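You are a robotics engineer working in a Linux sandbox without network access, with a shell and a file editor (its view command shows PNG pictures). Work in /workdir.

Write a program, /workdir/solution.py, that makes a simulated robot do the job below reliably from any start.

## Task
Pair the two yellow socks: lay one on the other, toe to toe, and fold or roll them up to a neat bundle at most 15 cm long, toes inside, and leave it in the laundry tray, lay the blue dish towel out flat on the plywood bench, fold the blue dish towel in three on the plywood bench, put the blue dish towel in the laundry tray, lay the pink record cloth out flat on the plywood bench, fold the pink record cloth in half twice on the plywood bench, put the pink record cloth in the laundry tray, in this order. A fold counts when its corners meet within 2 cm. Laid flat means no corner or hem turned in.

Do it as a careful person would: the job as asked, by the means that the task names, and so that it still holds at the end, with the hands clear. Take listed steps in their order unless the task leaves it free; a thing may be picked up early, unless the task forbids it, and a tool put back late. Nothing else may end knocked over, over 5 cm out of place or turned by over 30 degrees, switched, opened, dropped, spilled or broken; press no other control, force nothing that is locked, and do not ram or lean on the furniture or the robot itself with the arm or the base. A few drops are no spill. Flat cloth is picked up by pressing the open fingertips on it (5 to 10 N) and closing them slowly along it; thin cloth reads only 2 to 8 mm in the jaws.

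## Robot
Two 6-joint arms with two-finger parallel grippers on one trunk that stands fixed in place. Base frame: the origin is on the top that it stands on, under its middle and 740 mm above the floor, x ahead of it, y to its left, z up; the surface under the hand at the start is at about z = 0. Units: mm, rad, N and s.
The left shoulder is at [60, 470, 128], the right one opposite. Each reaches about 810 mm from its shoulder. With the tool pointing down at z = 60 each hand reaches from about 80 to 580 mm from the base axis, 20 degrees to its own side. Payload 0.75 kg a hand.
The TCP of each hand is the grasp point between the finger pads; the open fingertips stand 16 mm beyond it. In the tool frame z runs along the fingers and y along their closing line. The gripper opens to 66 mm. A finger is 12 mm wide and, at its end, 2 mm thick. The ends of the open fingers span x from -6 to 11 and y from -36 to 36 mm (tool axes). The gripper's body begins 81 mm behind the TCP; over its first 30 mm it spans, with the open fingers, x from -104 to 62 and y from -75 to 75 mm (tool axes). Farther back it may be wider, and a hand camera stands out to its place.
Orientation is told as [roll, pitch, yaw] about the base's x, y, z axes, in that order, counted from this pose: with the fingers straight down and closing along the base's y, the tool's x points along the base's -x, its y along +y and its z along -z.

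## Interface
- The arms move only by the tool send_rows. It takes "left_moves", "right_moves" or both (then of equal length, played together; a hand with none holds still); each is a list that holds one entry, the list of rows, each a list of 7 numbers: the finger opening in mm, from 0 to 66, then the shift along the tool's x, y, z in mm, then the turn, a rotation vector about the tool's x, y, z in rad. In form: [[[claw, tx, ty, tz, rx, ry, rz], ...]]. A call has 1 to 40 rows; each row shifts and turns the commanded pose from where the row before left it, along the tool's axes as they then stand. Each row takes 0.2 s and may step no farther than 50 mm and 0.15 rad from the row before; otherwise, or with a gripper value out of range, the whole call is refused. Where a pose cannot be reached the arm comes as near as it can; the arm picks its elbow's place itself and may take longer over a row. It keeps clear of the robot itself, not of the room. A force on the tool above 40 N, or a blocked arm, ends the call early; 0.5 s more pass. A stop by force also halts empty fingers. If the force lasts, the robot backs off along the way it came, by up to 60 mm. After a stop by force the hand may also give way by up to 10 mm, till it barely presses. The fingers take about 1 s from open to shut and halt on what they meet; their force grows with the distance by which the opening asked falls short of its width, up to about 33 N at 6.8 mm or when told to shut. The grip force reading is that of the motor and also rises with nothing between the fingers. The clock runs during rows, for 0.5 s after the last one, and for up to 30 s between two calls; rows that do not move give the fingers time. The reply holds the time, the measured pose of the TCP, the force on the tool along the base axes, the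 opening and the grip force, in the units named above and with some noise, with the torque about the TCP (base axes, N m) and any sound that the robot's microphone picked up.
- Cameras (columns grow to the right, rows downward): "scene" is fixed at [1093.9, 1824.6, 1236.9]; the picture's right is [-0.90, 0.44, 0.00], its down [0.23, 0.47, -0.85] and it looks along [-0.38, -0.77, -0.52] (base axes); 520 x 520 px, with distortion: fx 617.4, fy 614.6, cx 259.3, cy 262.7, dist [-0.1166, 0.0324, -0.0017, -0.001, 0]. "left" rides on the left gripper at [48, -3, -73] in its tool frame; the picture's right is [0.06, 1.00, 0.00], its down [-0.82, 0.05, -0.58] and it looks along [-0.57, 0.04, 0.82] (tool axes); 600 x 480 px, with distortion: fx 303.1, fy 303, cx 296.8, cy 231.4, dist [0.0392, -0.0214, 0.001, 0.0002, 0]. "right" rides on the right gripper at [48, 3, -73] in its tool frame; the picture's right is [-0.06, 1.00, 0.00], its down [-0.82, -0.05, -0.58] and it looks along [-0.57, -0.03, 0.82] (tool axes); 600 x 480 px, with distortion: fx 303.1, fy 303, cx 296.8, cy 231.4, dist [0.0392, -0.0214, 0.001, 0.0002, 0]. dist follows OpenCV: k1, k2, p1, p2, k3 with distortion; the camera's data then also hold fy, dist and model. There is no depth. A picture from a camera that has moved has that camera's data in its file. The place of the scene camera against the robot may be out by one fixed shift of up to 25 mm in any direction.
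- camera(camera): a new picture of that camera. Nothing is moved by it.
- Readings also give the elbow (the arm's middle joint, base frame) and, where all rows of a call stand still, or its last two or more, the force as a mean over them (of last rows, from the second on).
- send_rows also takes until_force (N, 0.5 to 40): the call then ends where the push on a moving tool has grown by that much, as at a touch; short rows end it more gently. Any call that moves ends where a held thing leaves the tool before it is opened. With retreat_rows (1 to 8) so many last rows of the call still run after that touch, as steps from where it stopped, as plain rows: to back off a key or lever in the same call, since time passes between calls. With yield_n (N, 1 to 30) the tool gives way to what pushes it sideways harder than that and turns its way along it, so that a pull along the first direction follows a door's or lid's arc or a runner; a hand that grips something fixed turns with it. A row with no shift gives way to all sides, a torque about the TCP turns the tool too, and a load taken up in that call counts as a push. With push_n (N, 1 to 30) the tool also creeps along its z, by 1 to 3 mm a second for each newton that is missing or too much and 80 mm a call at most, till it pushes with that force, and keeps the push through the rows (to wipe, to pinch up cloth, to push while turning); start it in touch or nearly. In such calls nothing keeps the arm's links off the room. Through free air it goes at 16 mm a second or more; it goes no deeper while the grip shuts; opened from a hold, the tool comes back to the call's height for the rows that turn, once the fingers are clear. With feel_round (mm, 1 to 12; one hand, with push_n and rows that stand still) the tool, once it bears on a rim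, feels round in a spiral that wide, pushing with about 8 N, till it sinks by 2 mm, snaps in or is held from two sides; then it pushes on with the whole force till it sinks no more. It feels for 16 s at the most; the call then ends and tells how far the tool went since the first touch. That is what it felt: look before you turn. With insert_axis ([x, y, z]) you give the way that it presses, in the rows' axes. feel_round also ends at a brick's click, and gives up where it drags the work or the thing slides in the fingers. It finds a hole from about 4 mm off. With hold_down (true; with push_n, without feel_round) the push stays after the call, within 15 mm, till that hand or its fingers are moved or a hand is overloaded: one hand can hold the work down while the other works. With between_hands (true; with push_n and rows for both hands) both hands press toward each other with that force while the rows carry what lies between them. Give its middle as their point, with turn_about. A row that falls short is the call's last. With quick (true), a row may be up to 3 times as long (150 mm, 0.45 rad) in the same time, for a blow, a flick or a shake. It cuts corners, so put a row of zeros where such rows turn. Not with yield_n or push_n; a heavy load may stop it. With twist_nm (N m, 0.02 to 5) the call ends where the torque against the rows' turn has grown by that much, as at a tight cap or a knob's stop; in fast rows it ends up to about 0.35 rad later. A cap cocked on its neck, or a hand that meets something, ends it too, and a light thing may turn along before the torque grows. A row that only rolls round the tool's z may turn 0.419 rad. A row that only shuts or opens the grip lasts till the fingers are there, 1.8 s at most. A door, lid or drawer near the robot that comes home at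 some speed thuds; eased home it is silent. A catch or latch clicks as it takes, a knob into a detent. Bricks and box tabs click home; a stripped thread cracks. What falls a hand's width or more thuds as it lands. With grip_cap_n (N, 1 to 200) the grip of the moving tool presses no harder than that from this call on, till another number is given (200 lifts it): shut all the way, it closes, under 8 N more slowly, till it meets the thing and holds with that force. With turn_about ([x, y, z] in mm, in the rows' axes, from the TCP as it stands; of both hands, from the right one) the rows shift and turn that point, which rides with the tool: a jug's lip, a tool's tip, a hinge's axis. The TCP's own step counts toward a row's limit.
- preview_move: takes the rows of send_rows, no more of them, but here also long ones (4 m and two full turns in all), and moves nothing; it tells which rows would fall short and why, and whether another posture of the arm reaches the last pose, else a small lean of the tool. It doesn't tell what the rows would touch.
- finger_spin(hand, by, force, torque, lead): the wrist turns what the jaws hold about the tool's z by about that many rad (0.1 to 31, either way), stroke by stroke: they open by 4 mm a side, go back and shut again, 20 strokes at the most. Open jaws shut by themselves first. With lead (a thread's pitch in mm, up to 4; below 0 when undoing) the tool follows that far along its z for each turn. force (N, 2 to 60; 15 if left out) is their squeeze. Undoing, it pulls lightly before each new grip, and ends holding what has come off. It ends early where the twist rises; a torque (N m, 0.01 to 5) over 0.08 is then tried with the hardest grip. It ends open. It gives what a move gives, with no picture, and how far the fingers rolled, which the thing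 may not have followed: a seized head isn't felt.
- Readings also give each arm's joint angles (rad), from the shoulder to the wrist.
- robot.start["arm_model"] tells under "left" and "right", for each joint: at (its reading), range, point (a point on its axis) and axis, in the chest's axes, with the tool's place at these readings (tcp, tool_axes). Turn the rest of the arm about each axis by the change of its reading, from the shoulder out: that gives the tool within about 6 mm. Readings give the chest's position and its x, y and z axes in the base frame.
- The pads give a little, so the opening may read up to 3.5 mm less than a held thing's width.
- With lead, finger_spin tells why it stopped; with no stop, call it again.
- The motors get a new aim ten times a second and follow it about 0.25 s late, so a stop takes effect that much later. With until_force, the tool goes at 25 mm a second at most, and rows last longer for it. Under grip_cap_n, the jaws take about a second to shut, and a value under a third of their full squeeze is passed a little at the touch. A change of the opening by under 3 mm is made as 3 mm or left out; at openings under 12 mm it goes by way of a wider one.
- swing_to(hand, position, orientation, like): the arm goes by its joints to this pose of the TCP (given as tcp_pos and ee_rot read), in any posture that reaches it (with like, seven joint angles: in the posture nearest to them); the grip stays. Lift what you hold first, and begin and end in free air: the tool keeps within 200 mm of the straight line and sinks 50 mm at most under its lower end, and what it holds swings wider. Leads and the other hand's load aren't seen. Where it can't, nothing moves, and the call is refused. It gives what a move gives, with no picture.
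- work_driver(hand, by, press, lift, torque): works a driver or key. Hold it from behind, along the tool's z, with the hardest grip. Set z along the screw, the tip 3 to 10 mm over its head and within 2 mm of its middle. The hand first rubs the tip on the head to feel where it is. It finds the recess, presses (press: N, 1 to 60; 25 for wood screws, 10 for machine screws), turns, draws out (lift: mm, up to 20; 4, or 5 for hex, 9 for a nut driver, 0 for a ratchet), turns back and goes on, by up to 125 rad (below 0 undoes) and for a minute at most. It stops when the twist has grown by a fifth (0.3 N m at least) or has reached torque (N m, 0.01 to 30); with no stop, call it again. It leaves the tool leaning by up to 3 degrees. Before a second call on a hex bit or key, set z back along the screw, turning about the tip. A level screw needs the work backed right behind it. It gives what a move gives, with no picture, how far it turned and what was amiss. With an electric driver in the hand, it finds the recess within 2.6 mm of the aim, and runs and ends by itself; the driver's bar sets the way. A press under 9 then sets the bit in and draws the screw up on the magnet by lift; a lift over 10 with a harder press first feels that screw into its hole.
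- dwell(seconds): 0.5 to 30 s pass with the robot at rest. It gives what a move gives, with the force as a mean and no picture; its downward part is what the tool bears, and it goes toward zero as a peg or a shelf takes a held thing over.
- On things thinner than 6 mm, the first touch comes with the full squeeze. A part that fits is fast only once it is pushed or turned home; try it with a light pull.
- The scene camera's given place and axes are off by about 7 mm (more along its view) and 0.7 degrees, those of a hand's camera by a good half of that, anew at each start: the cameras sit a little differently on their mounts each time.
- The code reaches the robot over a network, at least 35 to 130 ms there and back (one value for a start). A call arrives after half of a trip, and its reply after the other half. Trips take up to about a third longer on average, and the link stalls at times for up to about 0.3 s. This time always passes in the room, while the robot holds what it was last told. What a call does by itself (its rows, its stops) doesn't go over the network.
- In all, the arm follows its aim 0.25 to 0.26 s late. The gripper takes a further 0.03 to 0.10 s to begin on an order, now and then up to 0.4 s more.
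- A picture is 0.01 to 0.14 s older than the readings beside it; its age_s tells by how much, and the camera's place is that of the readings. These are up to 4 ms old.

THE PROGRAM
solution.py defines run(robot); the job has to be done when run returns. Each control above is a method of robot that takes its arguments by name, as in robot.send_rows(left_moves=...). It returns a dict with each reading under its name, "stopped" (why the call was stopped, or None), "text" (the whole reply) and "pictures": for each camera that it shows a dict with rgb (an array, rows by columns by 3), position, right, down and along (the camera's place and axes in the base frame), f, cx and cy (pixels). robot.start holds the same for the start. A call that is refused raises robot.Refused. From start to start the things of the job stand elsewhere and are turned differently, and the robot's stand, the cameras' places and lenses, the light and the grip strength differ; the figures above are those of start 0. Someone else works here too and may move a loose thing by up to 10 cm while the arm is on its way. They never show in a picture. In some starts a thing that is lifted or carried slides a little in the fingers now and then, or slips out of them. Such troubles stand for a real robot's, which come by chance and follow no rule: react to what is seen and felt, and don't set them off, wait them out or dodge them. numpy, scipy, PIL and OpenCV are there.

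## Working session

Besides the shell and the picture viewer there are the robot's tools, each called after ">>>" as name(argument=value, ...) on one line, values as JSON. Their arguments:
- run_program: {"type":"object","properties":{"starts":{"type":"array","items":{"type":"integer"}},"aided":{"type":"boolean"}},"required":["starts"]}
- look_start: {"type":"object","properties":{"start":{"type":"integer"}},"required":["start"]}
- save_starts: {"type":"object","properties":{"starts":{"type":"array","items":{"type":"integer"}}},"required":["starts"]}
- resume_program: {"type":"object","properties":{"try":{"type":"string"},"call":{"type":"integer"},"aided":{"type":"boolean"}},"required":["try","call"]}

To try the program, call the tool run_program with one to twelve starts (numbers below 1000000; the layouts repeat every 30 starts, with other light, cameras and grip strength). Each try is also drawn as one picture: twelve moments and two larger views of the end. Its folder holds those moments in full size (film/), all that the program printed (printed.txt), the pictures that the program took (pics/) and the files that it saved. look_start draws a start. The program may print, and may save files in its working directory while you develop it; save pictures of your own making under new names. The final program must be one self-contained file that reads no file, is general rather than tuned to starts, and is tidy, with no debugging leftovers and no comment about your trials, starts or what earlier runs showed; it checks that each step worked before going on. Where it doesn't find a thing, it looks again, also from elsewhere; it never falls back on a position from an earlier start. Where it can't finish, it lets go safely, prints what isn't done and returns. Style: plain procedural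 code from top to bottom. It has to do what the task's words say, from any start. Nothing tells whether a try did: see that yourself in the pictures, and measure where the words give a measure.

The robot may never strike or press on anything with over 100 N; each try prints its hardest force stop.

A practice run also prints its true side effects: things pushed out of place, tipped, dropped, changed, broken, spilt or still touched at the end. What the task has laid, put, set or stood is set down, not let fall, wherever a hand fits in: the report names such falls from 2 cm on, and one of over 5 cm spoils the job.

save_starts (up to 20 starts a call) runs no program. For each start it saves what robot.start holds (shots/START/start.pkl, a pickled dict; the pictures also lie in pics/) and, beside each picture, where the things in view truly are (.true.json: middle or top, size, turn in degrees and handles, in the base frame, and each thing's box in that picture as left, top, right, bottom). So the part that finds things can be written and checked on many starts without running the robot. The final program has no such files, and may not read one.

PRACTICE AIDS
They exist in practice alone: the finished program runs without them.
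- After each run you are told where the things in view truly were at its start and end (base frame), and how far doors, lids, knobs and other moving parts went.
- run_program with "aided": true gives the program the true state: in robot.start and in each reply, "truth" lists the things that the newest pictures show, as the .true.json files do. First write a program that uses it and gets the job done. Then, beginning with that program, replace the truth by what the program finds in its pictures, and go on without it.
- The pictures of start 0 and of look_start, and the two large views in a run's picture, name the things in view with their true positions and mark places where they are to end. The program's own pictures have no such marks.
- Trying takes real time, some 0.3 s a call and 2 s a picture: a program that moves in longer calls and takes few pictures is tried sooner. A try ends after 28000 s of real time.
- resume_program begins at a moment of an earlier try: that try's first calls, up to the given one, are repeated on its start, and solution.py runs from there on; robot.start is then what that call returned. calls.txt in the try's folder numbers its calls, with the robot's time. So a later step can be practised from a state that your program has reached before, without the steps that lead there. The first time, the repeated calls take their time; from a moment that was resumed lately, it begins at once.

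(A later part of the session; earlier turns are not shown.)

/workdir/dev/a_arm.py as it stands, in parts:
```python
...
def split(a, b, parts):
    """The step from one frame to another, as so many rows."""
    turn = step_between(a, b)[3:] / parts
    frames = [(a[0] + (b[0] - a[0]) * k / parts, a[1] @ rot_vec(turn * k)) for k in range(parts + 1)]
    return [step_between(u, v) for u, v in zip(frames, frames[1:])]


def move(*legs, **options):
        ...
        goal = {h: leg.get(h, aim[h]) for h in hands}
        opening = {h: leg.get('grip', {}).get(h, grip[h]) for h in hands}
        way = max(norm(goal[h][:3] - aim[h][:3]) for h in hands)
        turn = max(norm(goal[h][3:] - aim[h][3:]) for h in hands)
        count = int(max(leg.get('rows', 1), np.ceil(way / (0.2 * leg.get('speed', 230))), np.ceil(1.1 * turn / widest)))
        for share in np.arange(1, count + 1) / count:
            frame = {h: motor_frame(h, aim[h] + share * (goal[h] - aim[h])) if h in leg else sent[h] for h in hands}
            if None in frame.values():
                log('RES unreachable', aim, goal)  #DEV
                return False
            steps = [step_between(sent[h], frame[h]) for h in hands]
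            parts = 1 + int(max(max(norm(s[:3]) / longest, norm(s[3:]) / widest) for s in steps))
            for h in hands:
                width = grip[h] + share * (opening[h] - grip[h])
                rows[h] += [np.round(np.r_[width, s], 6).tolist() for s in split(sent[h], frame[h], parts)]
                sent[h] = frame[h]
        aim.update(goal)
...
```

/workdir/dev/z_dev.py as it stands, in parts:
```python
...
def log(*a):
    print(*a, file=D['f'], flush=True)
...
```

```bash
cd /workdir/dev; sed -n 140,232p c_hand.py; cat g_run.py; cat x6.py; cat x_common.py
```

```text
def stances(grips, turns=None):
    """The poses for grips, such that the hands can go on to turn by so much."""
    poses = {}
    for hand, (at, inward) in grips.items():
        span = grips.get(other(hand), grips[hand])[0] - at
        facing = (bearing(hand, at) - SIDE[hand] - turns[hand]) / 2 if turns else S['aim'][hand][3]
        poses[hand] = stance(hand, at, angle_of(inward) + np.pi / 2, lean_for(norm(span)) * unit(span), facing)
    return poses


def wrist_gap(grips, turn):
    """How far the two wrists stay apart while they look at these grips."""
    left, right = (backed(p, 300) for p in stances(grips, dict.fromkeys(HANDS, turn)).values())
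    return norm((left - right)[:2])


def clears_rim(grip, opening=OPEN):
    gaps = beyond_rim(grip[0] - np.outer([0, opening], grip[1]), S['tray'])
    return gaps.min() > RIM_GAP or gaps.max() < -RIM_GAP


def off_rim(grip, opening=OPEN):
    """The grip, moved deeper into the cloth where a finger would meet the tray's rim; None if that is no help."""
    deeper = [(grip[0] + more * grip[1], grip[1]) for more in range(0, 50, 4)]
    return next((g for g in deeper if clears_rim(g, opening)), None)


def effort(hand, grip):
    """How awkward a grip is for a hand: nought in easy reach, infinite out of reach."""
    at, inward = grip
    if distance(hand, at) > REACH or not clears_rim(grip, 56):
        return np.inf
    p = stance(hand, at, angle_of(inward) + np.pi / 2)
    cramped = max(0, 220 - distance(hand, at)) / 30 + max(0, 150 - at[0]) / 15
    return norm(p[4:]) + 5 * abs(heading(p[3]) @ inward) + cramped


def handier(grip):
    return min(HANDS, key=lambda h: (effort(h, grip) + distance(h, grip[0]) / 1000, distance(h, grip[0])))


def moved_to(hand, xy, z, turn=0.0):
    """A hand's present pose, moved to a place and turned as far as its wrist allows."""
    out = bearing(hand, xy)
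    return pose(xy, z, out + np.clip(S['aim'][hand][3] + turn - out, -2.7, 2.7))


# ---------------------------------------------------------------- pinching and stroking

# A try at a pinch: how much the closing line is tilted, how much farther in it is set, and how hard it is pressed.
TRIES = [(0.0, 0, 7), (0.04, 6, 10), (-0.035, 10, 10)]


def holds(hand):
    return S['grip'][hand] == 0 and S['last'][hand + '_opening'] > 0.4


def press(targets, above, force=7):
    """Sets the fingertips down on their places with a light force; returns False if they met something higher."""
    move({**{h: raised(p, above + S['floor'][h]) for h, p in targets.items()}, 'speed': 300})
    aims = {h: shifted(p, (p - where(h))[:2] - 3 * heading(bearing(h, p))) for h, p in targets.items()}
    depth = {h: S['floor'][h] + targets[h][2] - 2.5 - force / 2 for h in targets}
    for attempt in range(6):
        move({**{h: raised(aims[h], depth[h]) for h in targets}, 'speed': 100}, {'rows': 1})
        light = [h for h in targets if S['last'][h + '_contact_force'][2] < force]
        if not light:
            break
        for h in light:
            depth[h] -= 4
    heights = {h: where(h)[2] - p[2] for h, p in targets.items()}
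    if max(heights.values()) > 27:
        log('RES high', heights)  #DEV
        return False
    S['floor'].update({h: float(np.clip(z, -10, 8)) for h, z in heights.items()})
    return True


def levelled(hand, p):
    """A pose, tilted along its closing line by what the hand has been found to need for both fingertips to touch."""
    return tilted(p, S['roll'][hand] * across(heading(p[3])))


def jaw(pin, way, opening, pile):
    """The pose with one fingertip on a pile of this height at `pin`, and the other on the bench behind it."""
    opening = max(opening, 1.7 * pile, 11 * (pile > 0))
    tilt = np.arcsin(pile / (opening + 1e-9))
    return raised(tilted(shifted(pin, -opening / 2 * np.cos(tilt) * way), tilt * way), pin[2] + pile / 2)


def sweep_up(pins, ways, opening, top, pile, force):
    """Sets one finger of each hand on its pin and sweeps the cloth up against it with the other, along `ways`."""
    starts = {h: jaw(p, ways[h], opening, pile) for h, p in pins.items()}
    above = {h: raised(p, top + 60) for h, p in starts.items()}


# ---------------------------------------------------------------- the job

def run(robot):
    to_do = ['the socks, paired, in the tray', 'the dish towel, folded, in the tray', 'the record cloth, folded, in the tray']
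    begin(robot)
    try:
        pics = survey()
        calibrate(pics)
        learn_bench(pics)
        find_tray(pics)
        heap = find(TOWEL['colour'], pics, 12.0)[0]['centre']
        park(RECORD_CLOTH, pics)
        pair_socks(overview(60))
        to_do.pop(0)
        for cloth, place in ((TOWEL, heap), (RECORD_CLOTH, PARKING)):
            fold_away(cloth, look_at(place))
            to_do.pop(0)
    except (GiveUp, robot.Refused) as reason:
        print('Stopped: %s. Not done: %s.' % (reason, '; '.join(to_do)))
        put_down(HANDS)
    move({h: raised(S['aim'][h], 260) for h in HANDS}, {h: rest(h) for h in HANDS})
def main(robot):
    s, pics = setup(robot); D['cap'] = 540
    layouts = (0, 1, 2, 4, 7, 9, 13, 15, 5, 12, 17, 18); k = layouts.index(s) if s in layouts else 0
    TUNE.update(inset=(70, 82)[k // 2 % 2], **(dict(z=15, open=24, brush=1), dict(z=11, open=14, brush=0))[k % 2], towel=(3.5, 6.0)[k // 2 % 2]); log('RES', s, TUNE)
    order = 'pb' if k < 8 else 'bp'
    if order[0] != 'p': park(RECORD_CLOTH, pics)
    clear_socks()
    for k in order:
        try:
            fold_away(TOWEL if k == 'b' else RECORD_CLOTH, look_at(xy(truth('blue' if k == 'b' else 'pink')['centre'])))
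            log('RES done', k, S['last']['time_s'])
        except GiveUp as e:
            log('RES gaveup', k, e); put_down(HANDS); overview()
            t = truth('blue' if k == 'b' else 'pink')
            if beyond_rim(xy(t['centre']), S['tray']) > -60: dump('left', xy(t['centre']), in_tray(85, -20))

import traceback
TUNE = dict(over=0, inset=70, z=14, open=24, brush=1, scoop=(6.0, 42), towel=3.5, tries=2, more=1)
RNG = np.random.default_rng(int(time.time() * 1000) % 100000)
def probe(tag, grips, top):
    if top or not grips or not D['truth']: return
    snap(list(grips)[0]); allc = np.array([c for n, v in D['truth'].items() if 'cloth' in n or 'towel' in n for t in v for c in t['own_corners']])
    out = []
    for h, (at, inward) in grips.items():
        d = allc[:, :2] - at; near = np.argsort(np.linalg.norm(d + 50 * inward, axis=1))[:2]
        out.append(h[0] + ' ' + ' '.join(f"({-d[k] @ inward:.0f},{d[k] @ across(inward):.0f},{allc[k, 2]:.0f})" for k in near if norm(d[k] + 50 * inward) < 70))
    log('RES probe', tag, *out)
def run(robot):
    try: main(robot)
    except Exception: log(traceback.format_exc()); log('RES crashed', traceback.format_exc().split('\n')[-2]); print('crashed, see log')
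    log('RES end wall', time.strftime('%H:%M:%S'))
def setup(robot):
    begin(robot); keep_truth(robot.start)
    pics = survey(); calibrate(pics); learn_bench(pics); keep('survey', pics); find_tray(pics)
    return int(np.argmin([norm(vec(*c) - xy(truth('laundry')['centre'])) for c in REF])), pics
def corners(name): return np.array(truth(name)['own_corners'])
def xy(t): return vec(*t[:2])
def state(h): return f"{S['last'][h+'_opening']}/{S['last'][h+'_gripper_force']}"
def note(tag, name):
    log('RES', tag, 'view', len(D['pics']), 't', S['last']['time_s'], *[f"{np.array(t['own_corners']).astype(int).tolist()} open {t['lies_open']} top {t['top_z']} size {t.get('size')}" for n, v in D['truth'].items() if name in n for t in v])
def judge(tag, shape):
    box = box_of(shape, vec(1, 0)); c = box.reshape(4, 2)
    off = [(xy(p) - min(c, key=lambda q: norm(q - xy(p)))).round(0).astype(int).tolist() for p in corners(shape['colour'])]
    note(f"{tag} sides {np.array(sides_of(box)).round(0).tolist()} off {off}", shape['colour'])
def dump(h, p, goal, z=50):
    T = stance(h, p, bearing(h, p)); travel({h: raised(T, 110)}); sweep_up({h: T}, {h: vec(0, 0)}, 60, 40, 0, 7)
    carry({h: pose(p, 260, S['aim'][h][3]), 'speed': 400}, {h: pose(goal, 300, 0), 'speed': 400}, {h: pose(goal, z, 0), 'speed': 300}); let_go([h], 60)
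def clear_socks():
    for t in list(D['truth']['yellow sock']):
        p = (xy(t['neck']) + xy(t['own_corners'][1])) / 2 if t['lies_open'] > 0.9 else xy(t['centre']); dump('left', p, in_tray(85, 90))
def restore(robot):
    import base64
    key = min(STATE, key=lambda k: norm(STATE[k][1] - vec(*robot.start['left_tcp_pos'], *robot.start['right_tcp_pos'])) + abs(STATE[k][2] - robot.start['time_s']))
    old, D['truth'], D['n0'], pics = pickle.loads(base64.b64decode(STATE[key][0])); log('RES restored', key, 'wall', time.strftime('%H:%M:%S'))
    for p in pics: p['rgb'] = cv2.imdecode(p['rgb'], 1)
    S.clear(); S.update(old); S.update(robot=robot, last=robot.start)
    f = np.full((480, 600), 255, np.uint8)
    for o in FINGER_OUTLINES: cv2.fillPoly(f, [np.array(o)], 0)
    S['free'] = dict(left=f, right=f); return key, pics
def peek(tag, hands=HANDS):
    for h in hands:
        D['k'] = D.get('k', 0) + 1
        im = np.ascontiguousarray(snap(h)['rgb'][60:330, 130:460, ::-1])
        cv2.putText(im, f"{tag} {h[0]} {state(h)} z{where(h)[2]:.0f}", (3, 14), 0, 0.5, (0, 0, 255), 1); cv2.imwrite(f"p{D['k']:03d}.png", im)
```

```bash
cd /workdir/dev; cat fl.py | head -40; for s in 150 151 152 154; do echo == $s; grep -E "^ *[0-9.]+ (NOTE|JUDGE|RES (pulled|overhang|under|gripped|done|lost))" ../runs/037_start$s/log.txt | cut -c1-170 | head -5; done; head -c 1500 ../runs/037_start150/log.txt
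```

```text
"""fold results: fl.py RUN [pink|blue]"""
import re,glob,sys,numpy as np,ast
want=sys.argv[2] if len(sys.argv)>2 else None
for d in sorted(glob.glob('/workdir/runs/%s_start*'%sys.argv[1]),key=lambda d:int(d.split('start')[1])):
    if len(sys.argv)>3 and d.split('start')[1] not in sys.argv[3].split(','): continue
    L=[l for l in open(d+'/log.txt') if l.startswith('RES')]; print('==',d.split('_')[-1]); prev=None; tr=''; col=None
    for i,l in enumerate(L):
        w=l.split()
        if w[1]=='try': tr=' '.join(w[2:])
        if w[1]=='flatten':
            col='blue' if '"blue"' in l else col
        if w[1] in ('fold','over','size','laid','hang','scooped','in','bundle','shut','undone','ridge'):
            m=re.search(r'view (\d+) t (\S+) (\[\[.*?\]\]) open (\S+) top (\S+)',l)
            if not m: print('  ',l[:100]); continue
            c=np.array(ast.literal_eval(m.group(3))); p=re.findall(r'F=(\S+) -> (\S+)',' '.join(L[i-1:i]))
            sp=max(np.linalg.norm((a-b)[:2]) for a in c for b in c)
            if w[1]=='fold' and float(m.group(4))>0.7: col='blue' if sp>420 else 'pink'
            if w[1] in('bundle',): col='sock'
            if want and col!=want: continue
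            head=l[4:].split(' view')[0]; head=re.sub(r'array|\.0|\s+(?=\s)','',head); show=str(c.tolist()).replace(' ','')
            if w[1]=='fold': head='fold '+re.sub(r"[^-0-9 ]","",head.split('here')[1]); prev=c; p=[]
            if w[1]=='size': head=head.split(' sides')[0]; p=[]
            if w[1]=='ridge': continue
            if w[1] in('shut','undone'):
                show='d'+str((c-prev)[:,:2].tolist()).replace(' ','')
                head=w[1]+(' ['+tr+'] '+' '.join(f'{a}>{c_} {b}' for a,b,c_ in re.findall(r"F=(\S+) (\S+) F2=([-\d.]+)",l)) if w[1]=='shut' else ''); p=[]
            print('  ',head[:80],' '.join('/'.join(x) for x in p),'v'+m.group(1),show,'top',m.group(5)[:-2],('spread %.0f'%sp if sp<100 else ''))
== 150
== 151
== 152
== 154
[1] rows=3 t=1.2 real=3  | l [357. 423. 293.] [-0.   -0.03  0.  ] lag[ 1. -1. -6.] Fz=-2.5 op=66.0/0.0 | r [ 357. -426.  292.] [ 0.   -0.02 -0.01] lag[ 1. -1. -6.] Fz=-2.5 op=66.0/0.0
[2] cam left
[3] cam right
[4] rows=3 t=2.7 real=10  | l [353. 412. 246.] [-0.49  0.43 -0.09] lag[1. 0. 1.] Fz=3.2 op=66.0/0.0 | r [ 352. -413.  244.] [0.5  0.43 0.08] lag[ 0. -1. -1.] Fz=3.3 op=66.0/0.0
[5] cam left
[6] cam right
[7] rows=4 t=4.2 real=18  | l [352. 224. 196.] [-0.1  -0.    0.02] lag[-3.  3. -0.] Fz=-3.0 op=66.0/0.0 | r [ 354. -223.  194.] [ 0.11 -0.   -0.01] lag[ 0. -2. -2.] Fz=-2.7 op=66.0/0.1
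[8] cam left
[9] cam right
[10] rows=5 t=6.0 real=24  | l [366. 305. 370.] [-1.3   0.04 -0.02] lag[-1.  1.  2.] Fz=-8.1 op=66.0/0.1 | r [ 365. -304.  367.] [1.3  0.04 0.01] lag[-2.  0. -0.] Fz=-7.5 op=66.0/0.0
[11] cam left
[12] cam right
[13] rows=3 t=7.3 real=32  | l [310. 186. 417.] [-0.86  0.19 -0.21] lag[-1.  0.  0.] Fz=-9.1 op=66.0/0.1 | r [ 305. -185.  416.] [0.86 0.19 0.21] lag[-5.  0. -1.] Fz=-7.6 op=66.0/0.1
[14] cam left
[15] cam right
[16] rows=4 t=9.1 real=40  | l [423. 219. 272.] [ 0.3 -0.   0. ] lag[0. 0. 3.] Fz=3.2 op=66.0/0.0 | r [ 422. -219.  272.] [-0.3   0.   -0.01] lag[-1.  1.  4.] Fz=0.4 op=66.0/0.1
[17] cam left
[18] cam right
[19] rows=4 t=10.6 real=47  | l [300. 145. 400.] [ 0.09 -0.27 -0.6 ] lag[ 4. -1. -4.] Fz=7.3 op=66.0/0.0 | r [ 298. -143.  397.] [-0.08 -0.28  0.6 ] lag[ 3.  3. -6.] Fz=6.1 op=66.0/0.2
[20] cam left
[21] cam right
RES tray (array([486., 440.]
```

```bash
cd /workdir/dev; cat > tl.py <<'E'
"""timeline: tl.py RUN [starts]"""
import re,glob,sys,numpy as np,ast
for d in sorted(glob.glob('/workdir/runs/%s_start*'%sys.argv[1]),key=lambda d:int(d.split('start')[1])):
    if len(sys.argv)>2 and d.split('start')[1] not in sys.argv[2].split(','): continue
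    L=[l for l in open(d+'/log.txt') if l.startswith('RES')]; print('\n==',d.split('_')[-1]); fl=[]
    for l in L:
        w=l.split(); m=re.search(r'view (\d+) t (\S+) (\[\[.*?\]\]) open (\S+) top (\S+)',l)
        if w[1]=='flatten':
            fl.append((w[4],m.group(2) if m else '?')); continue
        if w[1] in ('skew','fold','size','over','scooped','laid','done','gaveup','crashed','pulled','lost','overhang','gripped','bundle','unreachable'):
            if fl: print('  flat t=%s..%s'%(fl[0][1],fl[-1][1]),' '.join(f[0][1:] if f[0][0]=='0' else f[0] for f in fl)); fl=[]
            if not m: print('   ',l[4:90].strip()); continue
            c=np.array(ast.literal_eval(m.group(3))); n=np.linalg.norm; c2=c[:,:2]
            sp=max(n(a-b) for a in c2 for b in c2)
            head=re.sub(r'array|\.0|\s+(?=\s)','',l[4:].split(' view')[0]).split(' sides')[0]
            if w[1]=='fold': head='fold'
            if w[1]=='laid': continue
            pr=sorted((n(c2[i]-c2[j]),i,j) for i in range(4) for j in range(i))
            if w[1]=='skew' or (w[1]=='fold' and sp>340): info='diag %.0f sides %s z %s'%(pr[-1][0]-pr[-2][0],[int(p[0]) for p in pr[:4]],c[:,2].tolist())
            elif sp<100: info='SPREAD %.0f %s'%(sp,str((c-np.r_[c2.mean(0).round(),0]).astype(int).tolist()).replace(' ',''))
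            elif pr[1][0]<70: info='pairs '+' '.join(str((c2[i]-c2[j]).tolist()).replace(' ','') for _,i,j in pr[:2])+' z %s'%c[:,2].tolist()
            else: info=str(c.tolist()).replace(' ','')
            print('   ',head[:48],'| v'+m.group(1),'t'+m.group(2).split('.')[0],info,'top',m.group(5)[:-2])
    if fl: print('  flat t=%s..%s'%(fl[0][1],fl[-1][1]),' '.join(f[0][1:] if f[0][0]=='0' else f[0] for f in fl))
E
python3 tl.py 037 150,151,152,154,157,159
```

```text
== start150
  flat t=47.2..283.5 .27 .49 .49 .45 .45 .37 .44 .91 1.02
    skew 8 | v31 t283 diag 8 sides [255, 257, 257, 258] z [7, 1, 10, 1] top 13
    fold | v32 t294 [[425,-144,7],[224,-99,1],[275,158,8],[475,110,1]] top 46
    size [134. 269.69] fill 0.99 | v35 t312 pairs [2,-6] [-3,9] z [1, 1, 13, 9] top 13
    overhang -549.0 [-52. 420.] [0. 1.]
    overhang -549.0 [-4.  4.] [0.03 1.  ]
    fold | v39 t327 pairs [1,-6] [-3,7] z [-11, -7, 14, 10] top 14
    gripped [-0.85  3.22 -0.28 -0.02 -0.01  0.02] 2.4/4.4
    over [ 6. -2.] depth 24 | v39 t337 SPREAD 96 [[1,-50,104],[-3,-37,84],[1,46,14],[2,40,10]] top 104
    size [132. 135.98] edge | v41 t344 SPREAD 9 [[3,3,18],[3,-4,16],[-2,3,8],[-3,-2,5]] top 18
    size [135.23 136.89] fill 0.98 | v44 t357 SPREAD 8 [[3,2,18],[2,-4,16],[-2,3,7],[-2,-2,5]] top 18
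    scooped | v47 t378 SPREAD 24 [[-1,-11,16],[1,-11,13],[0,13,10],[1,8,7]] top 39
    size [137.89 139.24] fill 0.85 | v50 t390 SPREAD 41 [[-11,-7,28],[0,-3,28],[-10,18,10],[22,-7,5]] top 35
  flat t=390.6..515.2 .24 .48 .55 .86 .88
    crashed SystemError: time cap

== start151
  flat t=47.8..186.0 .25 .46 .51 .55 1.01 1.01 1.02
    skew -14 | v23 t186 diag 24 sides [246, 251, 258, 260] z [1, 12, 9, 12] top 12
    pulled 10 -3
    skew -11 | v26 t198 diag 18 sides [252, 254, 262, 264] z [1, 12, 10, 13] top 13
    pulled 9 -3
    skew end | v29 t210 diag 13 sides [251, 251, 263, 265] z [1, 13, 10, 14] top 14
    fold | v30 t218 [[229,-114,1],[238,138,12],[410,160,9],[442,-100,14]] top 39
    size [134.21 269.84] fill 0.97 | v33 t235 pairs [0,5] [1,21] z [1, 13, 1, 1] top 15
    overhang -557.0 [-48. 436.] [-0.02  1.  ]
    overhang -557.0 [0. 7.] [0.02 1.  ]
    overhang -557.0 [-2.  1.] [0.03 1.  ]
    fold | v39 t258 pairs [-1,4] [2,21] z [-18, 13, 1, -14] top 16
    gripped [ 0.2   3.85  0.14 -0.02 -0.01  0.02] 1.9/29.3
    over [-4. -2.] depth 32 | v39 t268 SPREAD 81 [[-5,-30,83],[3,23,13],[5,44,1],[-4,-36,76]] top 99
    size [134. 134.58] edge | v41 t274 SPREAD 20 [[-1,1,18],[4,-3,11],[3,11,1],[-6,-7,15]] top 21
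    size [134. 134.] fill 0.98 | v44 t288 SPREAD 20 [[-1,0,18],[4,-3,11],[2,11,1],[-6,-7,15]] top 22
    scooped | v47 t304 SPREAD 34 [[-2,3,17],[4,1,12],[3,14,1],[-5,-19,13]] top 38
    size [134.68 138.26] fill 0.87 | v50 t317 SPREAD 78 [[14,-33,5],[19,-24,6],[-16,39,5],[-16,19,17]] top 45
  flat t=317.0..535.2 .24 .53 .49 .42 .45 .39 .66 .72 1.01 1.01
    skew 6 | v81 t535 diag 14 sides [246, 246, 249, 260] z [19, 1, 1, 1] top 19
    crashed SystemError: time cap

== start152
  flat t=56.8..182.8 .27 .51 .51 .51 .91 .96
    skew -25 | v20 t182 diag 22 sides [244, 253, 257, 263] z [1, 11, 7, 6] top 15
    pulled 15 -2
    skew -7 | v23 t195 diag 8 sides [251, 256, 263, 267] z [1, 11, 12, 6] top 13
    fold | v24 t203 diag 8 sides [209, 211, 262, 266] z [1, 11, 7, 6] top 40
    size [132. 266.] fill 0.99 | v27 t219 pairs [-1,1] [3,-7] z [1, 16, 8, 1] top 16
    overhang -547.0 [-51. 418.] [0.01 1.  ]
    overhang -547.0 [-4. 11.] [0.02 1.  ]
    overhang -547.0 [-4.  1.] [0.01 1.  ]
    fold | v34 t243 pairs [0,8] [3,-8] z [1, 15, -5, -15] top 15
    gripped [-2.08  1.91 -0.91 -0.03  0.    0.02] 2.0/5.3
    over [0. 0.] depth 26 | v34 t253 SPREAD 93 [[-1,43,1],[3,35,16],[4,-28,84],[-6,-50,97]] top 98
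    size [132.27 134.15] edge | v36 t260 SPREAD 6 [[0,3,2],[-1,-3,4],[3,1,4],[0,-2,16]] top 16
    size [132. 133.74] fill 11 | v39 t273 SPREAD 6 [[0,3,2],[-1,-3,5],[2,1,5],[-1,-3,15]] top 15
    scooped | v42 t288 SPREAD 11 [[0,4,1],[0,-1,4],[1,3,4],[0,-7,15]] top 38
    size [141.12 145.76] fill 0.86 | v45 t300 SPREAD 25 [[-8,-11,5],[8,6,12],[7,9,15],[-6,-5,23]] top 33
  flat t=300.1..434.5 .26 .29 .42 .54 .45 .98
    skew 8 | v62 t434 diag 8 sides [251, 253, 254, 257] z [12, 1, 1, 15] top 15
    fold | v63 t444 [[257,124,12],[454,101,1],[434,-157,1],[246,-136,15]] top 46
    size [133.32 276.91] fill 0.95 | v65 t459 pairs [2,-17] [-23,16] z [7, 7, 5, 13] top 17
    overhang -547.0 [-34. 410.] [-0.12  0.99]
    overhang -547.0 [-7.  9.] [-0.01  1.  ]
    overhang -547.0 [-3.  1.] [-0.01  1.  ]
    fold | v72 t484 pairs [1,-17] [-24,12] z [7, 7, -16, 15] top 16
    gripped [-0.57  2.41  0.09 -0.02 -0.01  0.02] 2.0/28.2
    over [0. 2.] depth 24 | v72 t494 SPREAD 90 [[-4,45,7],[-4,28,7],[14,-43,106],[-6,-31,76]] top 106
    size [135.76 137.49] edge | v74 t501 SPREAD 34 [[-5,5,7],[-6,-14,5],[17,11,7],[-8,-3,8]] top 41
    size [132.42 136.58] fill 0.94 | v77 t514 SPREAD 34 [[-4,6,7],[-6,-13,5],[18,11,8],[-8,-2,7]] top 42
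    scooped | v80 t529 SPREAD 28 [[-4,6,6],[-3,-13,4],[14,9,9],[-7,-3,7]] top 47
    crashed SystemError: time cap

== start154
  flat t=47.8..114.4 .30 .56 .97 .99
    skew -10 | v12 t114 diag 15 sides [250, 254, 261, 263] z [1, 9, 1, 1] top 9
    pulled 8 -2
    skew -5 | v14 t126 diag 10 sides [252, 258, 265, 266] z [1, 11, 1, 1] top 11
    fold | v15 t134 [[239,-92,1],[214,167,8],[428,187,1],[438,-75,1]] top 43
    size [133.99 260. ] fill 0.97 | v18 t151 pairs [3,4] [23,-2] z [1, 8, 1, 1] top 22
    overhang -555.0 [-52. 430.] [-0.01  1.  ]
    overhang -555.0 [-8. 10.] [0.01 1.  ]
    overhang -555.0 [-3.  5.] [-0.02  1.  ]
    overhang -555.0 [-3.  4.] [-0.01  1.  ]
    fold | v28 t186 pairs [3,5] [19,-5] z [-23, 9, 1, -22] top 21
    gripped [-1.33  4.34 -0.02 -0.02 -0.01  0.02] 2.3/5.2
    over [0. 0.] depth 20 | v28 t197 SPREAD 84 [[-5,-34,94],[-7,36,10],[-4,41,1],[16,-41,98]] top 101
    size [134. 134.] edge | v30 t203 SPREAD 24 [[-3,8,9],[-6,-8,3],[-4,-6,1],[14,5,6]] top 23
    size [135.28 138. ] fill 0.98 | v33 t217 SPREAD 24 [[-4,8,8],[-6,-9,2],[-4,-6,1],[13,5,5]] top 22
    scooped | v36 t233 SPREAD 17 [[-2,10,9],[-5,-6,3],[-3,-3,1],[11,-1,4]] top 41
    size [132.99 147.81] fill 0.87 | v39 t245 SPREAD 55 [[33,2,5],[5,-2,5],[-20,-11,5],[-17,13,5]] top 56
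  flat t=245.4..358.7 .25 .30 .40 .53 .99
    skew -4 | v54 t358 diag 9 sides [251, 255, 256, 265] z [1, 9, 3, 1] top 10
    fold | v55 t368 [[442,142,1],[441,-112,9],[244,-127,3],[236,139,1]] top 41
    size [132.79 269.72] fill 0.96 | v58 t385 pairs [-10,-10] [-3,-33] z [12, 1, 4, 2] top 14
    overhang -555.0 [-44. 423.] [-0.04  1.  ]
    overhang -555.0 [-2.  7.] [0.04 1.  ]
    overhang -555.0 [-3.  1.] [0.03 1.  ]
    fold | v65 t412 pairs [-10,-10] [1,-30] z [11, -11, -15, 1] top 11
    gripped [-0.17  3.37 -0.4  -0.01 -0.01  0.02] 2.3/4.9
    over [ 0. -2.] depth 31 | v65 t423 pairs [-11,-10] [2,21] z [11, 79, 100, 2] top 100
    size [132.69 134.32] edge | v67 t429 SPREAD 36 [[0,12,7],[3,-24,14],[7,7,6],[-8,5,4]] top 18
    size [134. 137.87] fill 0.98 | v70 t442 SPREAD 37 [[0,12,7],[2,-25,14],[5,7,6],[-7,4,4]] top 19
    scooped | v73 t460 SPREAD 42 [[1,15,7],[3,-27,14],[2,6,7],[-6,7,4]] top 41
    size [128.75 136.15] fill 0.89 | v76 t471 SPREAD 39 [[7,17,22],[-3,-21,17],[-12,8,6],[6,-5,5]] top 40
    gaveup p the pink record cloth does not stay folded
  flat t=478.3..532.3 .23 .44 .81
    crashed SystemError: time cap

== start157
  flat t=46.2..466.4 .29 .55 .49 .48 .45 .38 .28 .28 .48 .75 .67 .91 .91 .70 1.01 1.01
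    skew 1 | v55 t466 diag 9 sides [223, 243, 254, 256] z [1, 1, 5, 12] top 18
    fold | v56 t475 [[248,164,1],[447,142,1],[434,-111,5],[236,-97,12]] top 41
    size [135.39 264.86] fill 0.95 | v59 t493 pairs [2,1] [8,-9] z [11, 15, 1, 13] top 20
    overhang -549.0 [-55. 426.] [-0.02  1.  ]
    overhang -549.0 [0. 7.] [-0.01  1.  ]
    overhang -549.0 [-1.  6.] [-0.  1.]
    overhang -549.0 [-2.  4.] [-0.01  1.  ]
    fold | v69 t529 pairs [0,-1] [9,-7] z [12, 14, -9, 11] top 19
    gripped [ 0.36  4.14  0.4  -0.01 -0.01  0.02] 2.0/24.7
    crashed SystemError: time cap

== start159
  flat t=51.7..269.0 .25 .41 .53 .44 .41 .93 .99 .98 .99
    skew 19 | v30 t269 diag 24 sides [250, 251, 258, 259] z [3, 12, 1, 1] top 15
    pulled 12 1
    skew 6 | v32 t279 diag 12 sides [253, 256, 263, 263] z [2, 13, 1, 1] top 15
    fold | v33 t288 [[247,179,2],[446,151,12],[417,-111,1],[215,-70,1]] top 45
    size [130.57 263.94] fill 0.97 | v36 t305 pairs [10,9] [30,-5] z [16, 1, 1, 2] top 22
    overhang -551.0 [-53. 433.] [0.02 1.  ]
    overhang -551.0 [-9. 12.] [0. 1.]
    overhang -551.0 [-4.  1.] [-0.  1.]
    fold | v41 t326 pairs [4,5] [11,-3] z [7, 1, -28, -8] top 14
    gripped [ -3.8    7.48 -15.97   0.03  -0.05  -0.02] 32.6/33.0
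    lost {'right': '34.3/33.0'}
    overhang -553.0 [-5.  2.] [-0.  1.]
    fold | v44 t339 pairs [4,5] [11,-4] z [7, 1, -31, -12] top 14
    gripped [ -2.41   6.91 -15.79   0.02  -0.03  -0.01] 32.0/33.1
    over [ 0. -2.] depth 35 | v44 t350 pairs [4,5] [1,19] z [8, 1, 68, 80] top 94
    size [131.99 133.94] edge | v46 t356 SPREAD 22 [[-6,6,2],[-3,10,1],[1,-6,23],[10,-8,20]] top 23
    size [130. 133.24] fill 0.99 | v49 t369 SPREAD 19 [[-5,5,1],[-3,9,1],[0,-6,21],[8,-7,18]] top 21
    scooped | v52 t384 SPREAD 36 [[-5,14,1],[-3,18,1],[-2,-18,21],[9,-15,21]] top 30
    size [1326 148.73] fill 0.91 | v55 t395 SPREAD 48 [[-9,24,5],[26,8,5],[-14,-19,20],[-4,-14,22]] top 28
  flat t=395.8..530.1 .27 .26 .49 .63 .74 .71
    crashed SystemError: time cap
```

```bash
cd /workdir/dev; python3 tl.py 037 163,165,155,162,167,168
```

```text
== start155
  flat t=74.3..104.5 .20 .44
    lost {'left': '1.9/22.0', 'right': '0.0/16.8'}
  flat t=130.4..337.6 .20 .42 .39 .40 .99 1.00 .98 .99 1.00
    skew -5 | v50 t337 diag 10 sides [265, 265, 358, 403] z [10, 16, 1, 1] top 18
    fold | v52 t349 diag 14 sides [267, 272, 314, 342] z [11, 16, 1, 1] top 48
    size [144.24 277.67] fill 0.98 | v55 t365 [[589,-136,1],[601,132,7],[469,146,1],[455,-122,6]] top 16
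    scooped | v58 t381 [[588,-144,2],[584,118,24],[492,124,38],[454,-124,5]] top 52
    size [1386 287.71] fill 0.94 | v61 t393 [[416,283,35],[433,530,7],[314,571,5],[280,306,15]] top 35
    done b 393.3
  flat t=400.7..534.7 .22 .36 .48 .97 .97 1.01
    skew -10 | v84 t534 diag 16 sides [251, 252, 254, 257] z [1, 1, 1, 13] top 14
    crashed SystemError: time cap

== start162
  flat t=72.2..210.4 .24 .25 .51 .69 1.01 1.04
    skew -21 | v33 t210 diag 26 sides [265, 271, 405, 407] z [4, 1, 1, 11] top 11
    pulled 13 -1
    skew -13 | v36 t225 diag 14 sides [266, 274, 411, 412] z [1, 1, 1, 11] top 11
    pulled 9 -1
    skew end | v39 t238 diag 10 sides [268, 274, 413, 413] z [1, 1, 1, 11] top 11
    fold | v41 t250 diag 10 sides [268, 275, 334, 349] z [1, 1, 1, 11] top 39
    size [138.18 289.71] fill 0.97 | v44 t265 [[425,-136,2],[415,132,7],[533,149,1],[559,-117,10]] top 17
    scooped | v47 t280 [[424,-135,2],[424,90,68],[515,132,22],[559,-116,10]] top 69
    size [140.64 277.95] fill 0.97 | v50 t293 [[301,318,8],[370,582,13],[479,560,5],[434,290,13]] top 31
    done b 293.3
  flat t=300.4..440.9 .25 .45 .53 .47 1.02 1.04
    skew -4 | v73 t440 diag 6 sides [252, 254, 257, 258] z [8, 1, 1, 7] top 12
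    fold | v74 t449 [[414,183,8],[460,-69,1],[255,-113,1],[218,146,7]] top 45
    size [133.26 280.46] fill 0.98 | v77 t465 pairs [-1,-9] [-8,-12] z [1, 1, 1, 11] top 14
    size [133.26 280.46] fill 0.98 | v77 t465 pairs [-1,-9] [-8,-12] z [1, 1, 1, 11] top 14
  flat t=465.8..515.4 .54 .55 .54
    crashed SystemError: time cap

== start163
  flat t=49.4..134.2 .26 .45 .81 1.01
    skew -14 | v14 t134 diag 17 sides [252, 256, 258, 262] z [8, 5, 1, 11] top 11
    pulled 10 -4
    skew -5 | v16 t145 diag 7 sides [256, 260, 263, 263] z [8, 8, 1, 12] top 12
    fold | v17 t155 [[416,159,5],[227,142,8],[226,-118,1],[430,-104,11]] top 42
    size [133.19 272.83] fill 0.95 | v20 t173 pairs [2,14] [-23,-18] z [1, 7, 1, 1] top 21
    overhang -547.0 [-54. 426.] [0.03 1.  ]
    overhang -547.0 [0. 9.] [0.02 1.  ]
    overhang -547.0 [-2.  1.] [0.03 1.  ]
    fold | v27 t200 pairs [0,6] [-24,-18] z [1, 7, -24, -12] top 21
    gripped [-1.18  3.52 -0.04 -0.02 -0.01  0.02] 2.2/8.5
    over [ 0. -4.] depth 28 | v27 t211 pairs [4,-11] [-23,-18] z [1, 7, 100, 94] top 104
    size [133.48 137.38] edge | v29 t217 SPREAD 28 [[12,8,1],[-11,-8,5],[2,10,5],[-2,-11,11]] top 25
    size [134. 134.] fill 0.98 | v32 t232 SPREAD 28 [[11,9,1],[-10,-9,4],[1,10,6],[-1,-12,12]] top 27
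    scooped | v35 t247 SPREAD 27 [[11,10,1],[-10,-7,5],[1,10,6],[-1,-13,12]] top 34
    size [137.7 138.19] fill 0.91 | v38 t259 SPREAD 21 [[2,-2,5],[-8,-4,7],[5,13,7],[1,-7,14]] top 36
  flat t=259.7..520.5 .26 .46 .55 .38 .48 .55 .45 .50 .56 .53
    crashed SystemError: time cap

== start165
  flat t=48.2..206.0 .27 .45 .44 .93 .94 .93 .92
    skew 4 | v21 t206 diag 19 sides [225, 228, 254, 263] z [8, 1, 1, 1] top 16
    fold | v22 t215 [[418,-99,9],[209,-84,2],[232,181,1],[420,154,1]] top 45
    size [148.4 2668] fill 0.97 | v25 t232 pairs [22,-20] [-35,8] z [1, 3, 4, 4] top 13
    size [148.4 2668] fill 0.97 | v25 t232 pairs [22,-20] [-35,8] z [1, 3, 4, 4] top 13
  flat t=232.6..454.7 .57 .56 .92 .91 .80 .98 .98 .96 .97 .91 1.01
    skew -17 | v56 t454 diag 31 sides [231, 259, 259, 264] z [7, 1, 7, 3] top 16
    pulled 11 0
    skew -8 | v58 t466 diag 26 sides [234, 248, 263, 265] z [6, 1, 5, 1] top 8
    fold | v59 t477 [[437,149,7],[445,-114,1],[233,-116,6],[254,131,1]] top 42
    size [134.35 268.77] fill 0.97 | v62 t495 pairs [1,0] [23,-15] z [1, 1, 9, 2] top 15
    overhang -551.0 [-47. 428.] [-0.03  1.  ]
    overhang -551.0 [-9.  8.] [0.03 1.  ]
    overhang -551.0 [-3.  3.] [-0.  1.]
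    fold | v69 t522 pairs [2,-4] [22,-16] z [1, -12, -3, 2] top 16
    gripped [-0.21  3.17  0.23 -0.01 -0.02  0.02] 2.0/31.2
    over [ 2. -6.] depth 24 | v69 t533 SPREAD 76 [[-3,40,1],[-9,-36,93],[-6,-30,90],[19,24,2]] top 98
    size [130. 134.] edge | v71 t539 SPREAD 29 [[-6,5,1],[-6,1,27],[-4,4,21],[18,-11,2]] top 27
    crashed SystemError: time cap

== start167
  flat t=67.0..244.0 .22 .35 .47 .60 .99 1.00 1.02
    skew -13 | v32 t244 diag 16 sides [270, 273, 405, 407] z [7, 13, 1, 4] top 13
    pulled 9 -2
    skew -1 | v36 t258 diag 8 sides [269, 275, 412, 414] z [7, 14, 1, 2] top 14
    fold | v38 t269 diag 7 sides [270, 273, 343, 354] z [7, 14, 1, 2] top 39
    size [140. 280.] fill 0.99 | v41 t287 [[569,150,7],[573,-121,3],[434,-124,5],[433,146,9]] top 17
    scooped | v44 t303 [[560,128,11],[573,-124,3],[434,-127,5],[440,119,24]] top 33
    size [149.95 270. ] fill 0.94 | v47 t315 [[449,542,7],[456,292,37],[315,283,33],[315,547,10]] top 42
  flat t=315.1..446.8 .34 .25 .40 .83 1.02 1.02
    skew -4 | v68 t446 diag 11 sides [270, 270, 403, 410] z [4, 11, 1, 1] top 11
    fold | v70 t458 diag 4 sides [269, 269, 343, 358] z [3, 10, 1, 1] top 44
    size [140.2 282.17] fill 0.98 | v73 t475 [[579,145,4],[579,-126,4],[442,-126,4],[441,140,3]] top 18
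    scooped | v76 t496 [[570,119,11],[580,-125,3],[443,-129,4],[452,122,24]] top 41
    size [146.93 274.48] fill 0.95 | v79 t508 [[455,544,6],[448,293,38],[306,290,18],[323,556,5]] top 44
    gaveup b the blue dish towel does not stay folded
  flat t=515.0..515.0 .24
    crashed SystemError: time cap

== start168
  flat t=69.6..338.3 .22 .51 .79 .98 .95 .94 .88 .88 1.01
    skew 10 | v42 t338 diag 18 sides [268, 275, 394, 402] z [10, 1, 5, 18] top 18
    pulled 8 -4
    skew 11 | v46 t354 diag 14 sides [269, 275, 396, 411] z [9, 1, 4, 18] top 18
    pulled 8 -1
    skew end | v49 t367 diag 7 sides [269, 274, 397, 412] z [9, 1, 2, 18] top 18
    fold | v51 t379 diag 14 sides [272, 273, 330, 338] z [9, 1, 1, 18] top 42
    size [143.99 2741] fill 0.98 | v54 t396 [[461,136,11],[443,-134,1],[578,-146,1],[599,123,11]] top 19
    scooped | v57 t414 [[483,113,43],[441,-134,1],[577,-149,1],[581,116,16]] top 43
    size [164. 291.27] fill 0.85 | v60 t425 [[341,515,28],[335,260,38],[465,246,59],[428,347,5]] top 59
  flat t=425.2..514.7 .37 .29 .36 .49
    crashed SystemError: time cap
```

```bash
cd /workdir/dev; cat qv.py pk.py off.py mos.py | head -90; ls ../runs/037_start150 | head -30; ls ../runs/037_start150/pics | wc -l
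```

```text
"""qv.py RUN_startS [views]: side views, peeks and mosaics in one picture"""
import sys,glob,pickle; sys.path.insert(0,'/workdir/dev')
import mos; from off import *
d='/workdir/runs/'+sys.argv[1]; ims=[cv2.resize(cv2.imread(f)[...,::-1],(450,360)) for f in sorted(glob.glob(d+'/q_*.png'))+sorted(glob.glob(d+'/p0*.png'))]
box=[float(v) for v in sys.argv[2].split(',')] if len(sys.argv)>2 else [190,-80,470,270]
def around(f):
    c=[t for n,v in pickle.load(open(f,"rb"))["truth"].items() if "pink" in n for t in v][0]["centre"]; return [c[0]-120,c[1]-150,c[0]+120,c[1]+150]
ims+=[cv2.resize(mos.one(f,"pink",3,around(f)),(450,360)) for f in sorted(glob.glob(d+"/v*find.pkl"))[1:]]
tile(ims,min(4,len(ims)))
import sys,glob; sys.path.insert(0,'/workdir/dev')
from off import *
fs=sorted(glob.glob(f'/workdir/runs/{sys.argv[1]}/p[0-9]*.png')); k=int(sys.argv[2])
if len(sys.argv)>3: fs=eval('fs['+sys.argv[3]+']')
s=min(1,1900/330/k)
tile([cv2.resize(cv2.imread(f),None,fx=s,fy=s,interpolation=cv2.INTER_AREA) for f in fs],k,rgb=False)
"""offline helpers: load the parts and saved pictures"""
import pickle,glob,cv2,numpy as np,os
def parts(*names):
    G={'trace_move':lambda*a:0,'trace_snap':lambda*a:0,'log':print,'show':lambda*a,**k:0}
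    for n in names: exec(compile(open(f'/workdir/dev/{n}.py').read(),n,'exec'),G)
    return G
def load(G,f):
    d=pickle.load(open(f,'rb'))
    for p in d['pics']: p['rgb']=cv2.imdecode(p['rgb'],1)
    G['S'].update(d['S']); return d
def tile(ims,k,name='/workdir/pics/v.png',rgb=True):
    h=max(i.shape[0] for i in ims); w=max(i.shape[1] for i in ims); a=[]
    for i in ims:
        c=np.zeros((h,w,3),np.uint8); c[:i.shape[0],:i.shape[1]]=i if i.ndim==3 else i[...,None]; a.append(c)
    while len(a)%k: a.append(a[0]*0)
    im=np.vstack([np.hstack(a[i:i+k]) for i in range(0,len(a),k)]); cv2.imwrite(name,im[...,::-1] if rgb else im)
def mosaic(G,pics,z=2.):
    t=0;w=0
    for p in pics:
        rgb,wt=G['warped'](p,z); t=t+rgb*wt[...,None]; w=w+wt
    return np.ascontiguousarray(np.clip(t/(w[...,None]+1e-12),0,255).astype(np.uint8))
def px(G,p,k=1): 
    q=((np.asarray(p)[...,:2]-G['ORIGIN'])/G['CELL']+0.5)*k-0.5; return np.round(q[...,::-1]).astype(np.int32)
def free(G):
    f=np.full((480,600),255,np.uint8)
    for o in G['FINGER_OUTLINES']: cv2.fillPoly(f,[np.array(o)],0)
    G['S']['free']=dict(left=f,right=f)
"""mos.py RUN_DIR name lo hi [scale] [step]: top-view mosaics of the saved looks with the true corners"""
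import sys,glob; sys.path.insert(0,'/workdir/dev')
from off import *
G=parts('a_arm','b_cam','d_see'); free(G)
def one(f,name,k,box):
    d=load(G,f); m=mosaic(G,d['pics']); m=np.clip(255*(m/255.)**0.75,0,255).astype(np.uint8)
    m=cv2.resize(m,None,fx=k,fy=k,interpolation=cv2.INTER_CUBIC)
    for n,v in d['truth'].items():
        if name in n:
            for t in v:
                for i,c in enumerate(t.get('own_corners',[])):
                    cv2.circle(m,tuple(px(G,c,k).tolist()),3,(255,0,0),1); cv2.putText(m,str(i),tuple((px(G,c,k)+[4,-3]).tolist()),0,0.4,(255,0,0),1)
    a,b=px(G,box[:2],k),px(G,box[2:],k); m=np.ascontiguousarray(m[a[1]:b[1],a[0]:b[0]])
    cv2.putText(m,f.split('/')[-2][4:]+' '+f.split('/')[-1][:4],(3,14),0,0.5,(0,255,0),1); return m
if __name__=='__main__':
    name=sys.argv[1]; k=float(sys.argv[2]); box=[60,-330,700,330]; ims=[]
    for a in sys.argv[3:]:
        if a.startswith('box='): box=[float(v) for v in a[4:].split(',')]; continue
        run,sel=a.split(':'); fs=sorted(glob.glob(f'/workdir/runs/{run}/v*.pkl'))
        idx=[]
        for s in sel.split(','):
            if '-' in s[1:]: lo,hi=s.split('-'); idx+=list(range(int(lo),min(int(hi),len(fs))+1))
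            else: idx.append(int(s) if int(s)>0 else len(fs)+1+int(s))
        ims+=[one(fs[i-1],name,k,box) for i in idx]
    tile(ims,min(len(ims),max(1,1900//ims[0].shape[1])))
calls.txt
film
film.png
log.txt
p001.png
p002.png
p003.png
p004.png
p005.png
pics
printed.txt
solution.py
v001_survey.pkl
v002_look.pkl
v003_find.pkl
v004_look.pkl
v005_look.pkl
v006_look.pkl
v007_find.pkl
v008_look.pkl
v009_look.pkl
v010_look.pkl
v011_find.pkl
v012_look.pkl
v013_look.pkl
v014_find.pkl
v015_look.pkl
v016_look.pkl
v017_find.pkl
v018_look.pkl
186
```

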